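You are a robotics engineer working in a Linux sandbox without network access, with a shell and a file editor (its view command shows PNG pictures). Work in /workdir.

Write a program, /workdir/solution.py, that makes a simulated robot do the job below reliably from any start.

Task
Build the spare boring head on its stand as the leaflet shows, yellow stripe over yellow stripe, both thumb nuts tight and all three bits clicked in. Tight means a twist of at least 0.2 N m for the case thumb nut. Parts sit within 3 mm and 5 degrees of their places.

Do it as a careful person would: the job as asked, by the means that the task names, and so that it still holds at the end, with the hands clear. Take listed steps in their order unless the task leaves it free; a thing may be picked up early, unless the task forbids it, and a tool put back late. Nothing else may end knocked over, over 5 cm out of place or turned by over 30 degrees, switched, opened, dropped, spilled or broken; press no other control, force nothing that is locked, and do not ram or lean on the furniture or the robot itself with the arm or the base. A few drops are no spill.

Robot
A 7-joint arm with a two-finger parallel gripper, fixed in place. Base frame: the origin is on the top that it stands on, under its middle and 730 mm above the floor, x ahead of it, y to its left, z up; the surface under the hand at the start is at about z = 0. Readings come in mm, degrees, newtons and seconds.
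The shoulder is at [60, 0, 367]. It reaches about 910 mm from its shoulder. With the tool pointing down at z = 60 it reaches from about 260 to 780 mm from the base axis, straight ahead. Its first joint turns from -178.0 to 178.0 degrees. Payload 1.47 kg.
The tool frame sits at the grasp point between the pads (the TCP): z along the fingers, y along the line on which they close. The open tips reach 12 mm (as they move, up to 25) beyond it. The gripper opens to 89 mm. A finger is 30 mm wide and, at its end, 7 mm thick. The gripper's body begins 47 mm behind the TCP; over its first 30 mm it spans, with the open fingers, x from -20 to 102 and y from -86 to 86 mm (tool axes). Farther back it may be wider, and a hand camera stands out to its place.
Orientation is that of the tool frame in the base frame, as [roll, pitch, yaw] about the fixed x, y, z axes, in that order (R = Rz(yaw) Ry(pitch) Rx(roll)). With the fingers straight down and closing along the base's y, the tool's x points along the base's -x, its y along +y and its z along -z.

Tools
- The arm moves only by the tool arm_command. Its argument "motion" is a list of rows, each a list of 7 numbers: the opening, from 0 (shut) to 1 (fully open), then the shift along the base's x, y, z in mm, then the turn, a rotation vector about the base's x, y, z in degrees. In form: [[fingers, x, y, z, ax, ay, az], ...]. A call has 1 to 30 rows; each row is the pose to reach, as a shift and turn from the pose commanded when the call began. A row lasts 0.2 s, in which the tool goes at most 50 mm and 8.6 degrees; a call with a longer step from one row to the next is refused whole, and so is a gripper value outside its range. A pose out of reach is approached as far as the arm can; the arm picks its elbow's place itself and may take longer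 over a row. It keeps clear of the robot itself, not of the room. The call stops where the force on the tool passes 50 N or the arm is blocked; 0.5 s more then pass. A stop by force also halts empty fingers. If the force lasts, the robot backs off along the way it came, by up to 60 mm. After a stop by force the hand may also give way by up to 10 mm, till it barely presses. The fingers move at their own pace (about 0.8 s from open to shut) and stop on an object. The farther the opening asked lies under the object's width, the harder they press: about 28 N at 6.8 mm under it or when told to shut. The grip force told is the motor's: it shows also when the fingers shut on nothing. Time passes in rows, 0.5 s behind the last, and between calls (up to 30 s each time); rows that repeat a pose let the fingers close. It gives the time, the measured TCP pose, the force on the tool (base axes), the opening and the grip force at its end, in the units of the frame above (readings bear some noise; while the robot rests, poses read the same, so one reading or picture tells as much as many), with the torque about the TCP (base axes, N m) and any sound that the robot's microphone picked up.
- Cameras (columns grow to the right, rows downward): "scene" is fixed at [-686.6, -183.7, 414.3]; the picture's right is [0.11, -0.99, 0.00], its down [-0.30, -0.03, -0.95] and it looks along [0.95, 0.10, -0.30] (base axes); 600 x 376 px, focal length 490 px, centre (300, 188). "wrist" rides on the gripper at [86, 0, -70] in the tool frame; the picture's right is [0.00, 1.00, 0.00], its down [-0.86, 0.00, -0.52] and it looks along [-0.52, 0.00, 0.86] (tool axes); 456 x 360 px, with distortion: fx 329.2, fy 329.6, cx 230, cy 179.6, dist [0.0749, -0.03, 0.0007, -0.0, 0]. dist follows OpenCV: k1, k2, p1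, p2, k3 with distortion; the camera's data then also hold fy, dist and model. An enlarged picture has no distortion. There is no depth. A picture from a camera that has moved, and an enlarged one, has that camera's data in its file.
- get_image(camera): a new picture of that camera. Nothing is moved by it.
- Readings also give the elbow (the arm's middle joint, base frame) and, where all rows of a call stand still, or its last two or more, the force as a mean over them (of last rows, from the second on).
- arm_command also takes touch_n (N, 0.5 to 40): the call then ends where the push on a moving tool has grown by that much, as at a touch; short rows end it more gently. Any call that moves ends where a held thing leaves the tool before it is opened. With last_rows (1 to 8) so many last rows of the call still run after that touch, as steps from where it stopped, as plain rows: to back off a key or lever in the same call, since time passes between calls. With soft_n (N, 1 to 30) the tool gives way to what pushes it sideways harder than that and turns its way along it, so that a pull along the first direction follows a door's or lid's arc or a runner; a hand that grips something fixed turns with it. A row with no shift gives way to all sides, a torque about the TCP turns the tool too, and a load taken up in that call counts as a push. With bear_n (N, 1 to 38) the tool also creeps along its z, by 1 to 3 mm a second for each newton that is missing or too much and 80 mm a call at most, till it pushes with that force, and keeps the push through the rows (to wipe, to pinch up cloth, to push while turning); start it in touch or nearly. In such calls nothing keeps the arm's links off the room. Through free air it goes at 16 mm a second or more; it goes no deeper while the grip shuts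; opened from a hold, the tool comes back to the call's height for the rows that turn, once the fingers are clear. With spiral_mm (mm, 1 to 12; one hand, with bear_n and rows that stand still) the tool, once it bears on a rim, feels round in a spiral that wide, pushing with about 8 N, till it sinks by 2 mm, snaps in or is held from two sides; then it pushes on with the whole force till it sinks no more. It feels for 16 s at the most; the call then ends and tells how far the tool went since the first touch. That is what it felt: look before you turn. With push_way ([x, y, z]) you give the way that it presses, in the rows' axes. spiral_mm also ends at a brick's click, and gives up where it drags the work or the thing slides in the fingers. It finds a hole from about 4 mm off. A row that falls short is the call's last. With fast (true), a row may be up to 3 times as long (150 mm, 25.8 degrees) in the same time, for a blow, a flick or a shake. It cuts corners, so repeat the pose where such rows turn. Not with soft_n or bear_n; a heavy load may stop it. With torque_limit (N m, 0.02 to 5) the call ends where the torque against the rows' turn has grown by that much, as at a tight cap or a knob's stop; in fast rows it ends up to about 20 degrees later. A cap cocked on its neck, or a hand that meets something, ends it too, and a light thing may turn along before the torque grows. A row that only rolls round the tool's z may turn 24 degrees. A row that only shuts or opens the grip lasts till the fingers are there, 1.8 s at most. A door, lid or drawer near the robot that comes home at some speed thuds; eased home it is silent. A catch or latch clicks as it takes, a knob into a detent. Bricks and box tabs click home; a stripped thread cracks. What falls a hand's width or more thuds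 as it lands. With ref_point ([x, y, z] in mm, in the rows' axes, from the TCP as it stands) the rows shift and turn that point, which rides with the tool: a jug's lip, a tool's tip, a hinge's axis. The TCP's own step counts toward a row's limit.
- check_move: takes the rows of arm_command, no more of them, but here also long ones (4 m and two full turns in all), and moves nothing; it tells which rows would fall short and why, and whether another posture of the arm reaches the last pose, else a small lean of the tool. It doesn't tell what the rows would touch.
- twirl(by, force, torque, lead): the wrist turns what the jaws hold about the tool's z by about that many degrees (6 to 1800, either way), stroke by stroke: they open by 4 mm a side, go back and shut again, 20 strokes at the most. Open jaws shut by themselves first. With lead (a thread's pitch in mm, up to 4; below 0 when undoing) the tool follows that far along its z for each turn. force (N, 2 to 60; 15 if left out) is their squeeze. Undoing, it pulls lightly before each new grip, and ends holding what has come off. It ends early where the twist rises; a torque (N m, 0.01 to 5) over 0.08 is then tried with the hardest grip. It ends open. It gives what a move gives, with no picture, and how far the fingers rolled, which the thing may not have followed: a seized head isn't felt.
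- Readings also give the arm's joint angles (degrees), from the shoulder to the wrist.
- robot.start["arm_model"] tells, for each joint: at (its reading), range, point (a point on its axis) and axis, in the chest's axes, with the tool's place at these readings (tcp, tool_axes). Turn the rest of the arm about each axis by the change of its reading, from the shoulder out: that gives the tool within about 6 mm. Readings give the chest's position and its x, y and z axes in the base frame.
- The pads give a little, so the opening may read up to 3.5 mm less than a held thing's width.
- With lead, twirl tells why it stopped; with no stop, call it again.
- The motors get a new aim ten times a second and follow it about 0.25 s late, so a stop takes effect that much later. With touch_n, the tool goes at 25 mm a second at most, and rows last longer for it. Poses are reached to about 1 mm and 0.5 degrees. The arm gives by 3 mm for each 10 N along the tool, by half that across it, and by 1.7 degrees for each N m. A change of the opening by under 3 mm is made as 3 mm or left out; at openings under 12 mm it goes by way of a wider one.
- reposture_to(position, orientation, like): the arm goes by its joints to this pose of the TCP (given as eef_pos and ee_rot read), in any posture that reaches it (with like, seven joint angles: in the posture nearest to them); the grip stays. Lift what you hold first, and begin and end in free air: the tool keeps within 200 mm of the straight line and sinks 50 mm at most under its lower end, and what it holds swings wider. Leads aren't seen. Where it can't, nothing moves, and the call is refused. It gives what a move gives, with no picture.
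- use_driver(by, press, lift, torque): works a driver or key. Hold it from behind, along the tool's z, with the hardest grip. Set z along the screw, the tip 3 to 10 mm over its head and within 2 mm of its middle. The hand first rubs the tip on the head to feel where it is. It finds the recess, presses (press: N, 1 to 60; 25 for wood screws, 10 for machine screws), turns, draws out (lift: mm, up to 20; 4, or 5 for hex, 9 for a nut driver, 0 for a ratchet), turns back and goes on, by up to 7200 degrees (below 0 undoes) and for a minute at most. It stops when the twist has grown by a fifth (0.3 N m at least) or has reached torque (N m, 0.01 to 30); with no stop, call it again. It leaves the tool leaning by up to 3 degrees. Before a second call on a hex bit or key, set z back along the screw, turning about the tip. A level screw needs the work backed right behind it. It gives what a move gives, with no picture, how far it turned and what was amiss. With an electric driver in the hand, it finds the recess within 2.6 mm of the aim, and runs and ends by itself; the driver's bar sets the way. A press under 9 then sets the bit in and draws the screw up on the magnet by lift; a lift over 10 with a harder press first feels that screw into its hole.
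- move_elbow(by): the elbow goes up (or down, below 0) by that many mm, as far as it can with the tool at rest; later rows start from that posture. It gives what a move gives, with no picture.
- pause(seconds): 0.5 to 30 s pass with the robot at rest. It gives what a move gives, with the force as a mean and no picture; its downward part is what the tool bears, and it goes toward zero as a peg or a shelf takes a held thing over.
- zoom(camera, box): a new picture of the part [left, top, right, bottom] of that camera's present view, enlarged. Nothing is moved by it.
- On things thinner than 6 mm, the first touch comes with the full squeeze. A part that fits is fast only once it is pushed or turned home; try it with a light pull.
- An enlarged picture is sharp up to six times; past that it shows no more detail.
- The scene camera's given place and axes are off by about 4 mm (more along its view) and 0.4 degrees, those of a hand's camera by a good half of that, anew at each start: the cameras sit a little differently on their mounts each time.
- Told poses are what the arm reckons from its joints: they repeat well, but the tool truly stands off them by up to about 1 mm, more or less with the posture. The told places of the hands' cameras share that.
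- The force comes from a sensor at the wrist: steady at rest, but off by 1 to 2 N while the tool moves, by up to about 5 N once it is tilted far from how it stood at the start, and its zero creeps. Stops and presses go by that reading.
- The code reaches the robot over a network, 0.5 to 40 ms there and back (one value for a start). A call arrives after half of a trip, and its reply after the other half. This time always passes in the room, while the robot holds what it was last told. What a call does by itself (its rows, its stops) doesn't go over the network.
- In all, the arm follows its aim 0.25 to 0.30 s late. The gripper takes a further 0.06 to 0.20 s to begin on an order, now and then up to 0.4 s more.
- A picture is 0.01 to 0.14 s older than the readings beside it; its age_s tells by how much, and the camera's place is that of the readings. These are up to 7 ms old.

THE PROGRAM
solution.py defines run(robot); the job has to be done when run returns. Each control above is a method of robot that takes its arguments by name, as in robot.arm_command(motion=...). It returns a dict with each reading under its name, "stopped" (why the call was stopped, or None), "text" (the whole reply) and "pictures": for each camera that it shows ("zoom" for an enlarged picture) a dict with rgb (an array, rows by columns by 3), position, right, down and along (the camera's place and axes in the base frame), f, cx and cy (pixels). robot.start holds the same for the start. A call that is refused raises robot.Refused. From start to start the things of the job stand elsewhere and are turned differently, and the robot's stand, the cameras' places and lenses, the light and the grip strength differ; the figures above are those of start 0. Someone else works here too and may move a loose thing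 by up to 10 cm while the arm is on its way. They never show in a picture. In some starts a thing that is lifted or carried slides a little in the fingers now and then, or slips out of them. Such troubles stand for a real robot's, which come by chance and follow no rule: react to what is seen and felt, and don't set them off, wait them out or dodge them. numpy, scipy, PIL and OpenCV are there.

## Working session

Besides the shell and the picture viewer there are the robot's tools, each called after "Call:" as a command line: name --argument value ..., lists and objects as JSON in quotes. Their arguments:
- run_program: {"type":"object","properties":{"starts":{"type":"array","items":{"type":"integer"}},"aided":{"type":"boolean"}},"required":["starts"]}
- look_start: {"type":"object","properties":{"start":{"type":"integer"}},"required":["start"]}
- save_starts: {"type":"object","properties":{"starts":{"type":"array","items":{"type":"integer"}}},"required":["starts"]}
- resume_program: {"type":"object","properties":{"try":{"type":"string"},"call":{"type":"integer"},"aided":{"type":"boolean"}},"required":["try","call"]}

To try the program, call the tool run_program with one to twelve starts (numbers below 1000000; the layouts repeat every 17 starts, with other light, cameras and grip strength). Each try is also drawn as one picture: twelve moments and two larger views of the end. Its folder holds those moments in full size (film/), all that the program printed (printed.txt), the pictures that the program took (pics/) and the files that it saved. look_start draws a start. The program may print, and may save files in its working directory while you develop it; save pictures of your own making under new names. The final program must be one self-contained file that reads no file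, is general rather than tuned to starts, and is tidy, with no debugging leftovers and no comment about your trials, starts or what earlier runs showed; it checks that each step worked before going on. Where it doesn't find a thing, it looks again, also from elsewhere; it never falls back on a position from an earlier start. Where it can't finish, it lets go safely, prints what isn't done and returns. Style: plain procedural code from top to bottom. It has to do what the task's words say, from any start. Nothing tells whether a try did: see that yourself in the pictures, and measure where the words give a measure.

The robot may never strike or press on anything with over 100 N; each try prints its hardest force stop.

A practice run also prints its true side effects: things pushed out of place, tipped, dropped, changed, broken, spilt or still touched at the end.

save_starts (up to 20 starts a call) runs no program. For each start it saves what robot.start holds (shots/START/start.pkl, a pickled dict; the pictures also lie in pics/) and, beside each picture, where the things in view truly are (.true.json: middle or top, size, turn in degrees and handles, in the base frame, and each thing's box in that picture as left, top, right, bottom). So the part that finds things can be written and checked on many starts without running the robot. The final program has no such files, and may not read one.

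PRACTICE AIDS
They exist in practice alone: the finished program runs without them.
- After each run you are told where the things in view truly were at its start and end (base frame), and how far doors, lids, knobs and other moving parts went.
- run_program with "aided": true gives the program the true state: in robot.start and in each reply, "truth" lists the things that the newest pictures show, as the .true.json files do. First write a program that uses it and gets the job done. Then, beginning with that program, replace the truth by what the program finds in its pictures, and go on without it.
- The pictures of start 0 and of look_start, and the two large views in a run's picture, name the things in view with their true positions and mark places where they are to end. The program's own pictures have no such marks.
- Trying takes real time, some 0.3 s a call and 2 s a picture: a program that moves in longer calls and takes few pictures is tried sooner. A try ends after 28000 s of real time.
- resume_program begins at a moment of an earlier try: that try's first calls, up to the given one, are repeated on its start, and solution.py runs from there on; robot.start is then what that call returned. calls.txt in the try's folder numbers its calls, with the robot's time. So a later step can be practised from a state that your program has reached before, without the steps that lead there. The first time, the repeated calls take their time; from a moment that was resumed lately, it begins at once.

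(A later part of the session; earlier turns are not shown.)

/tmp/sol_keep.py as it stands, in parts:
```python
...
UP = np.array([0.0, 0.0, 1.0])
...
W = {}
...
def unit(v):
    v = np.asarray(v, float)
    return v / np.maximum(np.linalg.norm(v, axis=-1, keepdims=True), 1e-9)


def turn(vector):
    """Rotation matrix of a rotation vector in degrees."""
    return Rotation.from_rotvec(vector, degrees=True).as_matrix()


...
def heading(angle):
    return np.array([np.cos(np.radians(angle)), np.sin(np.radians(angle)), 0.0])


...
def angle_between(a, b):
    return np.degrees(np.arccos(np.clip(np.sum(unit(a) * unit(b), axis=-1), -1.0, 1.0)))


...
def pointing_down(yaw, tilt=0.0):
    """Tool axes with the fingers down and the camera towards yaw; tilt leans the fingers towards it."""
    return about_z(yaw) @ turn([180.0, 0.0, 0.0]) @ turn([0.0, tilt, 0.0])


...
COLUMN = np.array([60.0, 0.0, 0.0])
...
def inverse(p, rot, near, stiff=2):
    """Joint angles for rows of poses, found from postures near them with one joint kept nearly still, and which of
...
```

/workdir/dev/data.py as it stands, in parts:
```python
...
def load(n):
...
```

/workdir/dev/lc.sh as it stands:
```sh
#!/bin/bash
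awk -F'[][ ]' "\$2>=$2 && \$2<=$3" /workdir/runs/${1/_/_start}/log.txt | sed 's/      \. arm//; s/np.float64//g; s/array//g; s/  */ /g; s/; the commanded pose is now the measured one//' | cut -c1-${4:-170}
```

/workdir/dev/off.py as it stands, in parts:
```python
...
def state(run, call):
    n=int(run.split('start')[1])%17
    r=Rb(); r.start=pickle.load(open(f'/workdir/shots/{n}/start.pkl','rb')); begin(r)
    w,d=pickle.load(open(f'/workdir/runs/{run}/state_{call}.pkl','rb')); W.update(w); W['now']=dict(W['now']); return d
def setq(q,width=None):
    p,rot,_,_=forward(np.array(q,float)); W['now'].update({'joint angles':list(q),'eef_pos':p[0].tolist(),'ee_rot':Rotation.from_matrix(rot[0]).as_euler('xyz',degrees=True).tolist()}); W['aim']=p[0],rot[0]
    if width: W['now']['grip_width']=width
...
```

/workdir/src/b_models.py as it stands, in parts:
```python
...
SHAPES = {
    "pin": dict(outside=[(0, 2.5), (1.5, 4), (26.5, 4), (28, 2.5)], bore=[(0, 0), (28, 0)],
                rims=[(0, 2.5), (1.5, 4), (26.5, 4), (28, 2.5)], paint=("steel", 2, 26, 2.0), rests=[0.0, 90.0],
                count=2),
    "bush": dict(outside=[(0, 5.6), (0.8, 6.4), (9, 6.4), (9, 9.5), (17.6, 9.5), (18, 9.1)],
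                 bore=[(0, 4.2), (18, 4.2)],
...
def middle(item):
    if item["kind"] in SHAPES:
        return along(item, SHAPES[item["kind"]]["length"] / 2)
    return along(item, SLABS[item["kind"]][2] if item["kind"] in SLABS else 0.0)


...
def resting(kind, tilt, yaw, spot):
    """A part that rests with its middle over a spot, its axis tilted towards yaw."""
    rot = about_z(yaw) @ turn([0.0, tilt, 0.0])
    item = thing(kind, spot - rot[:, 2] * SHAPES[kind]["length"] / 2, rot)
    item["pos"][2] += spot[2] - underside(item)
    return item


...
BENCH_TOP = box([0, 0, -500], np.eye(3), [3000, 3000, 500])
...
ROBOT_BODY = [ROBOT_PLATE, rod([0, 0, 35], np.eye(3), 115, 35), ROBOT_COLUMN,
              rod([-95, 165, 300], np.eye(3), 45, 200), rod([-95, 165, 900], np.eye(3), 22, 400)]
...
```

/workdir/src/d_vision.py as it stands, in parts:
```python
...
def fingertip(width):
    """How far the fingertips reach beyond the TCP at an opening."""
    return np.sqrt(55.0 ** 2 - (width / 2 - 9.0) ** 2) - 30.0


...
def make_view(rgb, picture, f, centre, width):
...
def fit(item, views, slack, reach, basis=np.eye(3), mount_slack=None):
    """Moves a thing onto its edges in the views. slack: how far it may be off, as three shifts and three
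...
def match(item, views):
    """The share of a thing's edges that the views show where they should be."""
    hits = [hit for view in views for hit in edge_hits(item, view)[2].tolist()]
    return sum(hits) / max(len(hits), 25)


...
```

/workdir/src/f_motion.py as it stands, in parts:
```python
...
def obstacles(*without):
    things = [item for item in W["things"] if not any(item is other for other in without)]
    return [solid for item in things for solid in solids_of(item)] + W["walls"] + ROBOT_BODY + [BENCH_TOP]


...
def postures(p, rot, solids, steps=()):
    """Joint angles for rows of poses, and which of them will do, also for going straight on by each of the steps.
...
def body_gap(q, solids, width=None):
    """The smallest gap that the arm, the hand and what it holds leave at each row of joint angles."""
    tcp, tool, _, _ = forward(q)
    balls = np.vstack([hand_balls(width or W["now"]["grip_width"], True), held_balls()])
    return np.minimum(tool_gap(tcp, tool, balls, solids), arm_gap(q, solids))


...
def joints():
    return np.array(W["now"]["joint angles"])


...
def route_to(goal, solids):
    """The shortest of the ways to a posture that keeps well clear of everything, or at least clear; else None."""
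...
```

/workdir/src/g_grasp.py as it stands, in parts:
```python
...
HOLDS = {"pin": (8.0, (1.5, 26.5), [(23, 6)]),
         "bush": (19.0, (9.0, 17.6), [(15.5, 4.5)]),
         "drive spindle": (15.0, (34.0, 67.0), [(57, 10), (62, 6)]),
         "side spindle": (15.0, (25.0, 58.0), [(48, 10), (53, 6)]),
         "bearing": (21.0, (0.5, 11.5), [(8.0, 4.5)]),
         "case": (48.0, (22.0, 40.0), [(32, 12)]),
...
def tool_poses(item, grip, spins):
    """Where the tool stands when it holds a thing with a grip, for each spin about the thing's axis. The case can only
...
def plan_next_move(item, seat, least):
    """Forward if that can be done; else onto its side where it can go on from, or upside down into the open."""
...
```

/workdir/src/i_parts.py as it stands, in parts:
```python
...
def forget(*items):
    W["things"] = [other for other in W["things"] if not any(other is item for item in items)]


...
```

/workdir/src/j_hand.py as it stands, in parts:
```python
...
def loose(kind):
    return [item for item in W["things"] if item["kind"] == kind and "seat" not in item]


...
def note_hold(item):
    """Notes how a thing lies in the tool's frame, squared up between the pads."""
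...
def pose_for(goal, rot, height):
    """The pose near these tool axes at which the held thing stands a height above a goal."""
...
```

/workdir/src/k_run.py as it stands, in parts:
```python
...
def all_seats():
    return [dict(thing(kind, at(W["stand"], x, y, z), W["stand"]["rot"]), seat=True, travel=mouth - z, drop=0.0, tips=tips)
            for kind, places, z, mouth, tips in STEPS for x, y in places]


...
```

View /workdir/pics/m.png

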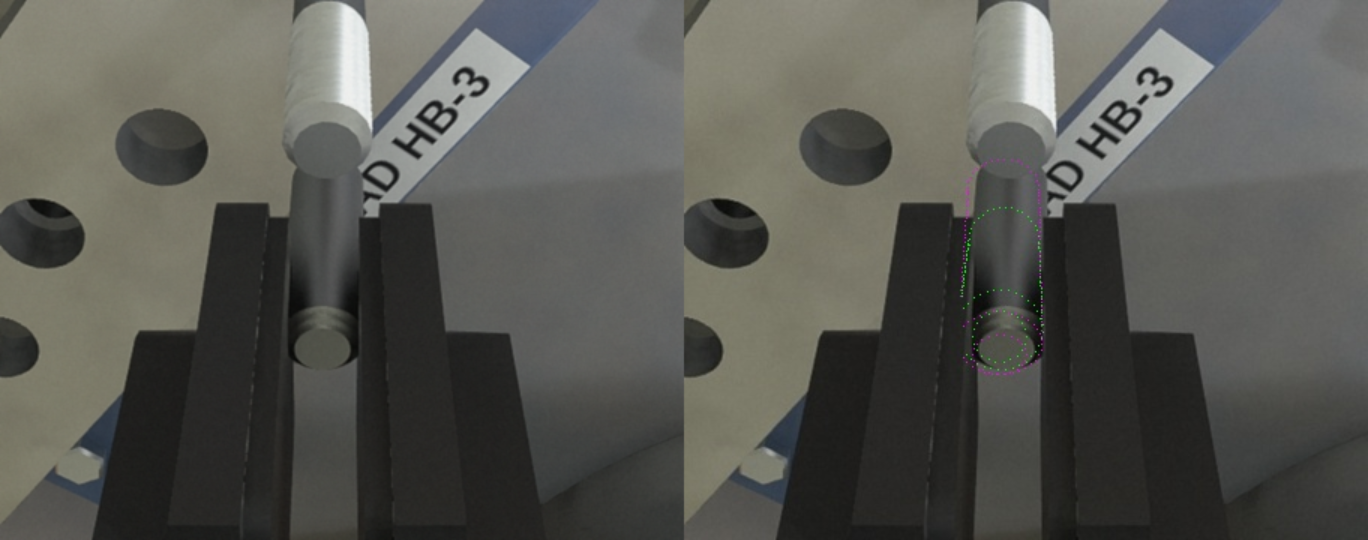

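```bash
cd /workdir && cat dev/lib.py; cat > dev/t25.py <<'E'
exec(open('/workdir/dev/off.py').read())
NAMES = {'bronze bush': 'bush', 'needle bearing': 'bearing', 'dowel pin': 'pin', 'gear case': 'case', 'case thumb nut': 'nut', 'dowel drill': 'drill', 'hinge cup bit': 'cup bit'}
state('051_start219',202)
for f in sorted(glob.glob('/workdir/runs/0[345]*/hold_*.pkl')):
    part,v,me,pose,tr=pickle.load(open(f,'rb'))
    W['mount error']=me; rot=pose[1]
    if part['kind']=='case': continue
    if 'soft' not in v: v['soft']=cv2.GaussianBlur(v['rgb'].astype(np.float32),(0,0),1.0) if False else None
    v=make_view(v['rgb'],v.get('data',v),v['f'],v['centre'],HOLDS[part['kind']][0]) if False else v
    print(list(v)); break
E
python3 dev/t25.py; sed -n '/^def make_view/,/^def /p' src/d_vision.py; grep -l "hold_" dev/*.py
```

```text
import pickle,sys,time,glob,json
exec(''.join(open(f).read() for f in sorted(glob.glob('/workdir/src/*.py'))))
np.set_printoptions(suppress=True,precision=2,linewidth=170)
def draw(view,items,sc=1.0,col=(0,255,0)):
    im=cv2.resize(view['rgb'],None,fx=sc,fy=sc,interpolation=cv2.INTER_CUBIC).copy()
    for it in items:
        P,_=visible_edges(it,view,max(0.7,3*pixel_size(view,middle(it))/sc))
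        for u in (project(view,P)+.5)*sc-.5: im[int(np.clip(round(u[1]),0,im.shape[0]-1)),int(np.clip(round(u[0]),0,im.shape[1]-1))]=col
    return im
def show(ims,cols,out='/workdir/pics/m.png'):
    h=max(i.shape[0] for i in ims); w=max(i.shape[1] for i in ims); M=np.zeros((h*((len(ims)+cols-1)//cols),w*cols,3),np.uint8)
    for k,i in enumerate(ims): M[k//cols*h:k//cols*h+i.shape[0],k%cols*w:k%cols*w+i.shape[1]]=i
    cv2.imwrite(out,M[...,::-1])
def loadpic(f,width=88.8):
    d=json.load(open(f[:-4]+'.json')); return make_view(cv2.imread(f)[...,::-1].copy(),d,d['f'],[d['cx'],d['cy']],width)
def yaw_of(it): return round(float(bearing_of(it['rot'][:,0])),1)
W['mount error']=np.zeros(6)
['rgb', 'place', 'axes', 'f', 'centre', 'open', 'error', 'camera', 'soft']
def make_view(rgb, picture, f, centre, width):
    axes = Rotation.from_matrix([picture["right"], picture["down"], picture["along"]]).as_matrix()
    view = dict(rgb=rgb, place=np.array(picture["position"], float), axes=axes, f=f, centre=np.array(centre) - 0.5)
    free = np.zeros(rgb.shape[:2], np.uint8)
    free[2:-2, 2:-2] = 1
    tip, half = fingertip(width), width / 2
    for side in (-1, 1):
        corners = [(x, side * y, z) for x in (-16, 16)
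                   for y, z in ((half + 1.2, tip + 1), (half + 9, tip + 1), (half + 1.2, tip - 66), (half + 40, tip - 66))]
        local = (np.array(corners) - LENS_PLACE - W["mount error"][:3] @ LENS_AXES) @ LENS_AXES.T
        pixels = local[:, :2] / local[:, 2:] * f + view["centre"]
        cv2.fillConvexPoly(free, cv2.convexHull(pixels.round().astype(np.int32)), 0)
    view["open"] = free
    return view


def join_tiles(pictures, width):
dev/t21.py
dev/t25.py
dev/w.py
```

```bash
cd /workdir && cat dev/t21.py; ls runs/*/hold_*.pkl | wc -l; sed -n '/^def edge_maps/,/^def fit/p' src/d_vision.py
```

```text
exec(open('/workdir/dev/t19.py').read().split("if __name__")[0])
import collections
def flipped(part): return dict(part, pos=along(part, SHAPES[part["kind"]]["length"]), rot=part["rot"] @ turn([180.0, 0.0, 0.0]))
res=collections.defaultdict(list)
for f in sorted(glob.glob('runs/04[3-9]*/hold_*.pkl')):
    part,view,me,pose,truth=pickle.load(open(f,'rb'))
    if part['kind'] not in ('nut','bush','bearing') or abs(part['rot'][2,2])<.95: continue
    W['mount error']=me; rot=pose[1]; W['bench tint']=pickle.load(open(sorted(glob.glob(f.split('hold_')[0]+'state_*.pkl'))[0],'rb'))[0]['bench tint']
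    basis = np.column_stack([unit(np.cross(rot[:, 1], UP)), rot[:, 1], UP]); slack=(0.3, 0.1, 1.5, 0.1, 1.0, 0.0)
    a=fit(part,[view],slack,1.2,basis); b=max((fit(dict(flipped(part),pos=flipped(part)['pos']+d*basis[:,0]),[view],(2,0.1,1.5,.1,1,0),1.2,basis) for d in (-3,0,3)),key=lambda g:g['match'])
    res[part['kind']].append((round(a['match']*likeness(a,[view]),2),round(b['match']*likeness(b,[view]),2),f[5:-4]))
for k,v in res.items():
    v.sort(key=lambda r:r[0]-r[1]); print(k,len(v),[(float(a),float(b),c) for a,b,c in v[:5]], np.median([r[:2] for r in v],axis=0))
run='049_start206'; state(run,806)
Z=[int(l.split()[0]) for l in open(f'runs/{run}/calls.txt') if 'zoom' in l]; PZ=dict(zip(Z,[f for k,f in pics_of(run)]))
nut=loose('nut')[0]; print(nut['pos'],nut['match'])
for c in ([810],[813],[711,713]):
    V=[loadpic(PZ[z],34.9) for z in c]
    for g in (nut,flipped(nut)):
        s=refit(search(g,V,12.0),V,3); print(c,middle(s),round(s['match'],2),likeness(s,V))
565
def edge_maps(view):
    """How clearly each pixel shows an edge that runs in each of eight directions, in percent above the clutter."""
    if "edges" not in view:
        soft = softened(view)
        level = 8 * (np.linalg.norm(soft, axis=-1, keepdims=True) + 60)
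        gx, gy = cv2.Sobel(soft, -1, 1, 0) / level, cv2.Sobel(soft, -1, 0, 1) / level
        xx, xy, yy = (gx * gx).sum(-1), (gx * gy).sum(-1), (gy * gy).sum(-1)
        maps = []
        for c, s, _ in (heading(22.5 * k).tolist() for k in range(8)):
            energy = np.maximum(3 * (xx * s * s - 2 * xy * c * s + yy * c * c) - 2 * (xx + yy), 0)
            clear = energy / (energy + 0.014 ** 2)
            maps.append((100 * (clear - 0.6 * cv2.blur(clear, (17, 17))) * view["open"]).astype(np.int8))
        view["edges"] = np.array(maps)
    return view["edges"]


@functools.lru_cache(maxsize=None)
def level_grid(radius, step):
    line = np.arange(-(radius // step), radius // step + 1) * step
    return np.stack(np.meshgrid(line, line, [0.0]), -1).reshape(-1, 3)


@functools.lru_cache(maxsize=None)
def sketch(kind, slant):
    return edges_of(thing(kind, [0, 0, 0], np.eye(3)), turn([0.0, slant, 0.0]) @ [0.0, 0.0, 450.0], 1.5, True)


def search(item, views, radius):
    """Slides a thing over its top, up to radius each way, to where the views show most of its edges."""
    shifts = level_grid(radius, 1.5)
    centre, total, count = middle(item), np.zeros(len(shifts)), 0
    for view in (coarser(view, centre) for view in views):
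        eye = camera_of(view)[0]
        if item["kind"] in SHAPES:
            local = unit((eye - item["pos"]) @ item["rot"])
            rot = item["rot"] @ about_z(bearing_of(local))
            points, tangents = sketch(item["kind"], 3 * round(np.degrees(np.arccos(local[2])) / 3))
            points, tangents = item["pos"] + points @ rot.T, tangents @ rot.T
        else:
            points, tangents = edges_of(item, eye, 1.5)
        pixels = project(view, points)
        keep = (sample(view["open"], pixels, False) > 0) & ~hidden_by(item.get("behind", []), points, eye)
        ways = np.round(bearing_of(project(view, points + tangents) - pixels) / 22.5).astype(int) % 8
        maps, stride = edge_maps(view), [1, view["open"].shape[1]]
        moves = (project(view, centre + shifts) - project(view, centre)).round().astype(int) @ stride
        index = (ways * maps[0].size + pixels.round().astype(int) @ stride)[keep]
        total += maps.take(index[:, None] + moves, mode="clip").sum(axis=0)
        count += 0.8 * keep.sum() + 0.2 * len(keep)
    return dict(item, pos=item["pos"] + shifts[total.argmax()], match=total.max() / max(count, 1) / 100)
```

```bash
cd /workdir && cat > dev/t25.py <<'E'
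exec(open('/workdir/dev/off.py').read())
NAMES = {'bronze bush': 'bush', 'needle bearing': 'bearing', 'dowel pin': 'pin', 'gear case': 'case', 'case thumb nut': 'nut', 'dowel drill': 'drill', 'hinge cup bit': 'cup bit'}
state('051_start219',202)
for f in sorted(glob.glob('/workdir/runs/0[345]*/hold_*.pkl')):
    part,v,me,pose,tr=pickle.load(open(f,'rb'))
    W['mount error']=me; p,rot=pose
    if part['kind']=='case': continue
    views=[v]; basis = np.column_stack([unit(np.cross(rot[:, 1], UP)), rot[:, 1], UP]); slack=(0.3, 0.1, 1.5, 0.1, 1.0, 0.0)
    seen = fit(part, views, slack, 1.2, basis)
    if seen['match']>=0.62: continue
    tips = [turn(angle * rot[:, 1]) for angle in (0, 4, -4, 8, -8, 13, -13, 19, -19)]
    pinch = p + fingertip(HOLDS[part['kind']][0]) * rot[:, 2] - 3.0 * rot[:, 2]
    slid = sorted((dict(part, pos=pinch + tip @ (part["pos"] - pinch) - drop * UP, rot=tip @ part["rot"]) for tip in tips for drop in np.arange(-2.0, 12.0, 0.8)), key=lambda guess: -match(guess, views))
    other = max((fit(guess, views, slack, 1.2, basis) for guess in slid[:4]), key=lambda guess: guess["match"])
    T=[t for t in tr if NAMES.get(t['name'],t['name'])==part['kind']]
    if not T or other['match']-seen['match']<0.03: continue
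    t=min(T,key=lambda t:np.linalg.norm(t['centre']-middle(part)))
    print(f[14:-4],part['kind'],'nom %.2f other %.2f'%(seen['match'],other['match']),'tilt %.0f'%angle_between(other['rot'][:,2],part['rot'][:,2]),'true tilt',t.get('tilt'),'nom err',np.round(t['centre']-middle(part),1),'other err',np.round(t['centre']-middle(other),1))
E
time python3 dev/t25.py
```

```text
038_start1/hold_191 pin nom 0.56 other 0.61 tilt 13 true tilt 0 nom err [-0.5  0.   0.2] other err [ 0.8  0.8 -0.9]
040_start4/hold_316 drive spindle nom 0.58 other 0.61 tilt 0 true tilt 0 nom err [ 0.2  0.2 -0.3] other err [0.2 0.1 0.1]
040_start4/hold_770 drill nom 0.57 other 0.60 tilt 19 true tilt 1 nom err [-0.1  0.3  0. ] other err [-0.3  0.3 -1.3]
040_start4/hold_793 drill nom 0.60 other 0.64 tilt 8 true tilt 1 nom err [ 0.1  0.1 -0.4] other err [ 0.   0.1 -2.1]
041_start0/hold_259 nut nom 0.39 other 0.74 tilt 3 true tilt 2 nom err [ 0.  -0.9 -3.1] other err [-0.  -0.5  0.6]
041_start9/hold_464 drive spindle nom 0.55 other 0.74 tilt 0 true tilt 0 nom err [0.1 0.2 1.5] other err [0.1 0.  0.3]
041_start9/hold_767 bearing nom 0.61 other 0.89 tilt 1 true tilt 1 nom err [ 0.5 -0.3  1.3] other err [ 0.5 -0.4  0.2]
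042_start0/hold_347 bush nom 0.32 other 0.76 tilt 1 true tilt 0 nom err [-0.3  0.3 -2.6] other err [-0.2  0.3  0.7]
042_start0/hold_468 side spindle nom 0.58 other 0.70 tilt 4 true tilt 3 nom err [ 0.6 -0.3  1. ] other err [-0.2 -1.2  0.1]
042_start0/hold_879 drill nom 0.61 other 0.67 tilt 0 true tilt 0 nom err [ 1.1 -0.5 -1.2] other err [ 1.  -0.5  1.2]
042_start5/hold_419 side spindle nom 0.60 other 0.63 tilt 4 true tilt 1 nom err [ 0.2 -0.3  0.9] other err [ 0.6  0.3 -0.3]
042_start5/hold_939 cup bit nom 0.43 other 0.51 tilt 4 true tilt 2 nom err [-1.2 -1.3 -0. ] other err [-2.2 -2.1  7.6]
043_start6/hold_942 drill nom 0.54 other 0.67 tilt 8 true tilt 0 nom err [ 1.1 -1.3  0. ] other err [ 1.  -1.2 -1.3]
043_start9/hold_526 side spindle nom 0.61 other 0.67 tilt 4 true tilt 98 nom err [-0.4 -0.3  0.1] other err [-0.2 -0.4  3.5]
043_start9/hold_546 side spindle nom 0.48 other 0.54 tilt 13 true tilt 2 nom err [-1.1  0.4  0.5] other err [ 1.9  4.4 11.1]
045_start10/hold_551 bearing nom 0.61 other 0.85 tilt 1 true tilt 1 nom err [-0.4 -0.3  3. ] other err [-0.4 -0.2  0.5]
045_start12/hold_387 pin nom 0.57 other 0.78 tilt 0 true tilt 178 nom err [1.7 0.3 1.2] other err [ 1.7  0.3 -0.6]
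045_start13/hold_479 side spindle nom 0.53 other 0.61 tilt 0 true tilt 1 nom err [-0.1 -0.6  0.8] other err [-0.1 -0.6 -0.3]
045_start13/hold_962 cup bit nom 0.51 other 0.60 tilt 1 true tilt 0 nom err [0.3 0.5 0.2] other err [ 0.3  0.5 -1.9]
045_start2/hold_1059 drill nom 0.54 other 0.63 tilt 4 true tilt 1 nom err [ 2.6 -0.1 -0.2] other err [ 2.7 -0.1  0.9]
045_start2/hold_945 nut nom 0.28 other 0.83 tilt 0 true tilt 0 nom err [ 0.2  1.  -2.8] other err [0.2 1.2 1. ]
047_start206/hold_1307 drill nom 0.57 other 0.65 tilt 4 true tilt 1 nom err [ 1.1 -0.3  0.1] other err [ 1.1 -0.3  0.4]
047_start215/hold_597 bearing nom 0.60 other 0.83 tilt 2 true tilt 0 nom err [-0.4  0.2  3.1] other err [-0.4  0.1  0.3]
047_start215/hold_938 drill nom 0.57 other 0.61 tilt 19 true tilt 1 nom err [-0.6  0.8 -0.6] other err [-0.8  1.1  5.2]
047_start215/hold_962 cup bit nom 0.37 other 0.44 tilt 13 true tilt 4 nom err [ 1.  -0.1 -1. ] other err [ 3.9  0.3 -2.6]
049_start220/hold_1108 cup bit nom 0.44 other 0.53 tilt 8 true tilt 3 nom err [ 0.1 -7.4 -1.9] other err [ 0.1 -5.1 -2.3]
050_start205/hold_281 side spindle nom 0.57 other 0.64 tilt 1 true tilt 1 nom err [ 0.3 -0.3 -1.4] other err [ 0.4 -0.2  0.8]
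050_start205/hold_863 side spindle nom 0.42 other 0.59 tilt 19 true tilt 22 nom err [4.  1.8 0.5] other err [0.2 0.9 0.3]
050_start216/hold_1030 bush nom 0.37 other 0.64 tilt 0 true tilt 0 nom err [2.  0.3 1.8] other err [ 2.   0.4 -0.1]
050_start216/hold_1601 drive spindle nom 0.40 other 0.45 tilt 19 true tilt 1 nom err [-0.5  0.   0.4] other err [ 4.2  1.3 -2. ]
051_start207/hold_1052 drill nom 0.59 other 0.65 tilt 0 true tilt 0 nom err [ 0.2  1.1 -0.9] other err [0.2 1.1 0.1]
051_start207/hold_1146 drill nom 0.56 other 0.63 tilt 8 true tilt 0 nom err [ 33.7 -33.2 -49. ] other err [ 33.7 -33.1 -49.9]
051_start207/hold_1187 cup bit nom 0.45 other 0.49 tilt 1 true tilt 0 nom err [0.6 0.2 0. ] other err [ 0.5  0.1 -1.8]
051_start219/hold_1042 drill nom 0.50 other 0.56 tilt 19 true tilt 2 nom err [-0.1 -0.2  0.2] other err [-0.2 -0.1 -0.9]
051_start219/hold_1082 cup bit nom 0.52 other 0.59 tilt 2 true tilt 3 nom err [-1.4 -0.7 -0.1] other err [-2.2 -1.5 -0.6]
051_start219/hold_261 pin nom 0.48 other 0.56 tilt 19 true tilt 1 nom err [-0.7 -1.8  0.1] other err [-0.9 -3.8 -0.9]
051_start219/hold_652 bearing nom 0.59 other 0.63 tilt 0 true tilt 0 nom err [ 0.  -0.5 -0. ] other err [ 0.  -0.5  1.3]
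real	0m41.702s
user	0m37.765s
sys	0m0.696s
```

```bash
cd /workdir && dev/lc.sh 051_216 245 353 200 | sed 's/Mz [-0-9.]* //; s/stopped in row//' | cut -c1-150 | grep -v "F \[ *-*0\.[0-9]* *-*0\.[0-9]* *-*0\.[0-9]* *\]" | head -70
```

```text
[249 385s] take True
[253 393s] hold True 0.74 1 fit-nom [-0. 0. -0.5] 0.0 NOM true-est [-0.7 0.3 -1. ] tilt 2 vs 0.1 NOW true-est [-0.7 0.3 -1. ] tilt 2 vs 0.1
[255 395s] carry True
[257 397s] [294.5, 449.5, 89.2] F [0.8 0.2 3.7] w 8.0
[258 398s] [294.6, 449.5, 89.2] F [ 0.5 -0.5 5.8] w 8.0
[262 402s] [297.3, 449.7, 90.6] F [-0.3 0.3 3.8] w 8.0
[263 404s] [297.3, 449.6, 90.6] F [-0.3 0.4 3.9] w 8.0
[264 405s] [297.4, 449.7, 90.5] F [-0.6 -0.3 6. ] w 8.0
[268 409s] [296.3, 451.5, 90.7] F [-0.1 0.3 4.1] w 8.0
[269 410s] [296.3, 451.4, 90.7] F [-0.3 0.2 4.2] w 8.0
[270 412s] [296.3, 451.4, 90.7] F [ 0.4 -0.3 6.1] w 8.0
[274 416s] [294.3, 451.4, 90.5] F [ 0.7 -0.1 3.8] w 8.0
[275 417s] [294.3, 451.4, 90.5] F [ 0.5 -0.5 5.6] w 8.0
[279 422s] [293.6, 449.4, 89.6] F [1.2 0.5 3.5] w 8.0
[280 423s] [293.6, 449.4, 89.6] F [1.3 0.7 3.7] w 8.0
[281 424s] [293.7, 449.4, 89.6] F [1. 0.2 5.9] w 8.0
[285 429s] [294.2, 448.4, 89.5] F [0.3 2.9 2.7] w 8.0
[286 430s] [294.3, 448.6, 89.4] F [-0.6 0.1 6. ] w 8.0
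[290 435s] [296.0, 447.5, 90.7] F [0.6 0. 3.9] w 8.0
[291 436s] [295.9, 447.5, 90.7] F [0.5 0. 3.9] w 8.0
[292 437s] [296.1, 447.6, 90.6] F [-0.6 -0.5 6.1] w 8.0
[296 442s] [294.3, 449.5, 89.3] F [-1.6 0.3 4.2] w 8.0
[297 443s] [294.3, 449.5, 89.3] F [-0.6 0.2 4. ] w 8.0
[298 444s] [294.3, 449.5, 89.3] F [-0.8 -0.5 6.2] w 8.0
[299 445s] [294.4, 449.4, 89.2] F [-1. -0.9 9.5] w 8.0
[300 446s] [294.4, 449.3, 89.2] F [-0.3 -0.7 13.2] w 8.0
[301 448s] [294.4, 449.3, 89.1] F [-0.7 -1.4 15.2] w 8.0
[302 449s] [294.3, 449.5, 89.1] F [-1. -0.5 6.5] w 8.0
[303 450s] [294.2, 449.5, 89.2] F [-1. -0.8 2.9] w 8.0
[306 453s] [294.2, 449.4, 89.2] F [-0.5 0.3 3.9] w 8.0
[307 454s] [294.2, 449.5, 89.1] F [-0.5 -0.5 5.9] w 8.0
[311 459s] [296.8, 449.5, 90.5] F [-0.1 0. 4. ] w 8.0
[312 460s] [296.9, 449.4, 90.5] F [-0.4 0.2 4.3] w 8.0
[313 461s] [296.8, 449.4, 90.5] F [ 0.4 -0.2 6.1] w 8.0
[317 466s] [295.3, 451.2, 90.6] F [-0.3 0.3 3.8] w 8.0
[318 467s] [295.3, 451.2, 90.6] F [-0.3 0.2 3.9] w 8.0
[319 468s] [295.4, 451.3, 90.5] F [-1. -0.6 6.1] w 8.0
[323 472s] [293.4, 451.7, 90.5] F [-0.2 0.3 4.3] w 8.0
[324 474s] [293.4, 451.7, 90.5] F [-0.3 0.2 4.1] w 8.0
[325 475s] [293.5, 451.7, 90.4] F [-0.5 -0.1 6.2] w 8.0
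[329 479s] [293.0, 450.1, 89.6] F [1.4 0.7 3.6] w 8.0
[330 480s] [293.2, 450.0, 89.3] F [0.3 0. 5.7] w 8.0
[334 485s] [293.7, 448.5, 89.0] F [-0.6 1.1 3.9] w 8.0
[335 486s] [293.7, 448.5, 89.0] F [-0.6 1.1 3.8] w 8.0
[336 488s] [293.6, 448.5, 89.0] F [-0.1 0.1 5.9] w 8.0
[340 492s] [295.5, 448.0, 90.6] F [-0.7 0.3 3.7] w 8.0
[341 493s] [295.4, 448.0, 90.6] F [-0.1 -0.4 5.9] w 8.0
[345 498s] [293.5, 448.8, 89.4] F [-0.7 0.4 3.9] w 8.0
[346 499s] [293.5, 448.8, 89.4] F [-0.8 0.5 3.8] w 8.0
[347 500s] [293.6, 448.9, 89.3] F [-1.1 -0.4 5.9] w 8.0
[348 501s] [293.5, 449.1, 89.2] F [-0.2 0.2 8.9] w 8.0
[349 502s] [293.6, 449.4, 89.0] F [-1.2 -2.2 15.8] w 8.0
[350 504s] [293.3, 449.5, 88.9] F [-1.2 -0.4 6.2] w 8.0
[351 505s] [293.2, 449.5, 89.0] F [-1.1 -0.6 2.8] w 8.0
[352 507s] work_down False
[353 508s] travel FAILED [375.6 -0. 78.4]
```

```bash
cd /workdir && cat > dev/t26.py <<'E'
exec(open('/workdir/dev/off.py').read())
state('051_start205',319)
W['balked']=[]
seat=all_seats()[2]
A=min(loose('bush'),key=lambda b:np.linalg.norm(b['pos']-[614,-204,0])); A.update(resting('bush',180,0,np.array([645,-243.7,0])))
B=min(loose('bush'),key=lambda b:np.linalg.norm(b['pos']-[639,-105,0]))
plan=plan_next_move(B,seat,1.2); print(plan['grip'],plan['take'],plan['put'])
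p,rot=(x[0] for x in tool_poses(B,plan['grip'],[plan['take']]))
q=postures(p,rot,[])[0][0]; setq(q,18.4); forget(B); W['held width']=19; note_hold(B)
setq(inverse(p+50*UP,rot,q,None)[0][0],18.4); print(joints())
goal=plan['goal']; rot=tool_poses(goal,plan['grip'],[plan['put']])[1][0]
P,R=pose_for(goal,rot,goal['travel']+30); then=pose_for(goal,rot,0)[0]
S=obstacles(); final,good=postures(then,R,S,[P-then]); print(P,final,good)
g=inverse(P,R,final,None)[0][0]
print(body_gap(np.array([joints(),g]),S)); print(route_to(g,S))
print([(t['kind'],t['pos']) for t in W['things'] if t['kind'] not in SHAPES])
E
python3 dev/t26.py; python3 - <<'E'
import pickle
for c in (319,435):
    w,d=pickle.load(open(f'/workdir/runs/051_start205/state_{c}.pkl','rb'))
    print([(t['kind'],t['pos'].round().tolist()) for t in w['things'] if t['kind'] in ('case','leaflet','bit holder','spindle holder')], len(w['walls']))
E
```

```text
[ 0.  15.5  0.   4.5] 352.5 352.5
[-10.3   42.25   0.    98.44   0.    39.31  -2.79]
[400.16 -61.1  122.  ] [[-10.17  11.78   0.   154.16   0.02  14.07  -2.66]] [ True]
[30.  23.4]
[[-10.17 -10.61  -0.01 152.6    0.01  38.01  -2.65]
 [-10.17   3.17  -0.   154.66   0.02  22.17  -2.66]]
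[('stand', array([400.16, -58.1 ,   0.  ])), ('leaflet', array([ 438.84, -256.07,    0.  ])), ('spindle holder', array([655.4 , -13.36,   0.  ])), ('bit holder', array([ 234.87, -182.54,    0.  ])), ('case', array([193.51, 121.06,   0.  ]))]
[('leaflet', [439.0, -256.0, 0.0]), ('spindle holder', [655.0, -13.0, 0.0]), ('bit holder', [235.0, -183.0, 0.0]), ('case', [194.0, 121.0, 0.0])] 2
[('leaflet', [439.0, -256.0, 0.0]), ('spindle holder', [655.0, -13.0, 0.0]), ('bit holder', [235.0, -183.0, 0.0]), ('case', [194.0, 121.0, 0.0])] 2
```

```bash
cd /workdir && cat > dev/t27.py <<'E'
exec(open('/workdir/dev/off.py').read())
state('051_start205',319)
W['balked']=[]
for az in (-10,-90,60):
  print('az',az)
  for z in (30,45,60,70,80,90,100,115,130,150):
    rs=np.arange(190,400,5.0); P=np.array([COLUMN+r*heading(az)+z*UP for r in rs]); R=np.tile(pointing_down(az),(len(P),1,1))
    q,g=postures(P,R,ROBOT_BODY+[BENCH_TOP])
    print('%4d'%z,''.join('.' if not ok else 'u' if abs(a[2])<30 else 'R' if a[2]<0 else 'L' for a,ok in zip(q,g)))
print('    ',''.join('|' if r%50==0 else ' ' for r in rs),'first | is 200')
E
python3 dev/t27.py
```

```text
az -10
  30 RRRRRRRRRRRuuuuuuuuuuuuuuuuuuuuuuuuuuuuuuu
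  45 RRRRRRRRRRRRRuuuuuuuuuuuuuuuuuuuuuuuuuuuuu
  60 RRRRRRRRRRRRRRRRRRRRRRRRRuuuuuuuuuuuuuuuuu
  70 RRRRRRRRRRRRRRRRRRRRRRRRRRRR..uuuuuuuuuuuu
  80 RRRRRRRRRRRRRRRRRRRRRRRRRRRR.....uuuuuuuuu
  90 RRRRRRRRRRRRRRRRRRRRRRRRRRRRuuuuuuuuuuuuuu
 100 RRRRRRRRRRRRRRRRRRRuuuuuuuuuuuuuuuuuuuuuuu
 115 RRRRRRRRuuuuuuuuuuuuuuuuuuuuuuuuuuuuuuuuuu
 130 .RRRRRRuuuuuuuuuuuuuuuuuuuuuuuuuuuuuuuuuuu
 150 .RRRRRRuuuuuuuuuuuuuuuuuuuuuuuuuuuuuuuuuuu
az -90
  30 RRRRRRRRRRRuuuuuuuuuuuuuuuuuuuuuuuuuuuuuuu
  45 RRRRRRRRRRRRRuuuuuuuuuuuuuuuuuuuuuuuuuuuuu
  60 RRRRRRRRRRRRRRRRRRRRRRRRRuuuuuuuuuuuuuuuuu
  70 LLRRRRRRRRRRRRRRRRRRRRRRRRRR..uuuuuuuuuuuu
  80 LLLRRRRRRRRRRRRRRRRRRRRRRRRR.....uuuuuuuuu
  90 LLLLRRRRRRRRRRRRRRRRRRRRRRRRuuuuuuuuuuuuuu
 100 LLLLLRRRRRRRRRRRRRRuuuuuuuuuuuuuuuuuuuuuuu
 115 LLLLLLRRuuuuuuuuuuuuuuuuuuuuuuuuuuuuuuuuuu
 130 .LLLLLLLuuuuuuuuuuuuuuuuuuuuuuuuuuuuuuuuuu
 150 .LLLLLLuuuuuuuuuuuuuuuuuuuuuuuuuuuuuuuuuuu
az 60
  30 RRRRRRRRRRRuuuuuuuuuuuuuuuuuuuuuuuuuuuuuuu
  45 RRRRRRRRRRRRRuuuuuuuuuuuuuuuuuuuuuuuuuuuuu
  60 RRRRRRRRRRRRRRRRRRRRRRRRRuuuuuuuuuuuuuuuuu
  70 RRRRRRRRRRRRRRRRRRRRRRRRRRRR..uuuuuuuuuuuu
  80 RRRRRRRRRRRRRRRRRRRRRRRRRRRR.....uuuuuuuuu
  90 RRRRRRRRRRRRRRRRRRRRRRRRRRRRuuuuuuuuuuuuuu
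 100 RRRRRRRRRRRRRRRRRRRuuuuuuuuuuuuuuuuuuuuuuu
 115 RRRRRRRRuuuuuuuuuuuuuuuuuuuuuuuuuuuuuuuuuu
 130 .RRRRRRRuuuuuuuuuuuuuuuuuuuuuuuuuuuuuuuuuu
 150 .RRRRRRuuuuuuuuuuuuuuuuuuuuuuuuuuuuuuuuuuu
       |         |         |         |          first | is 200
```

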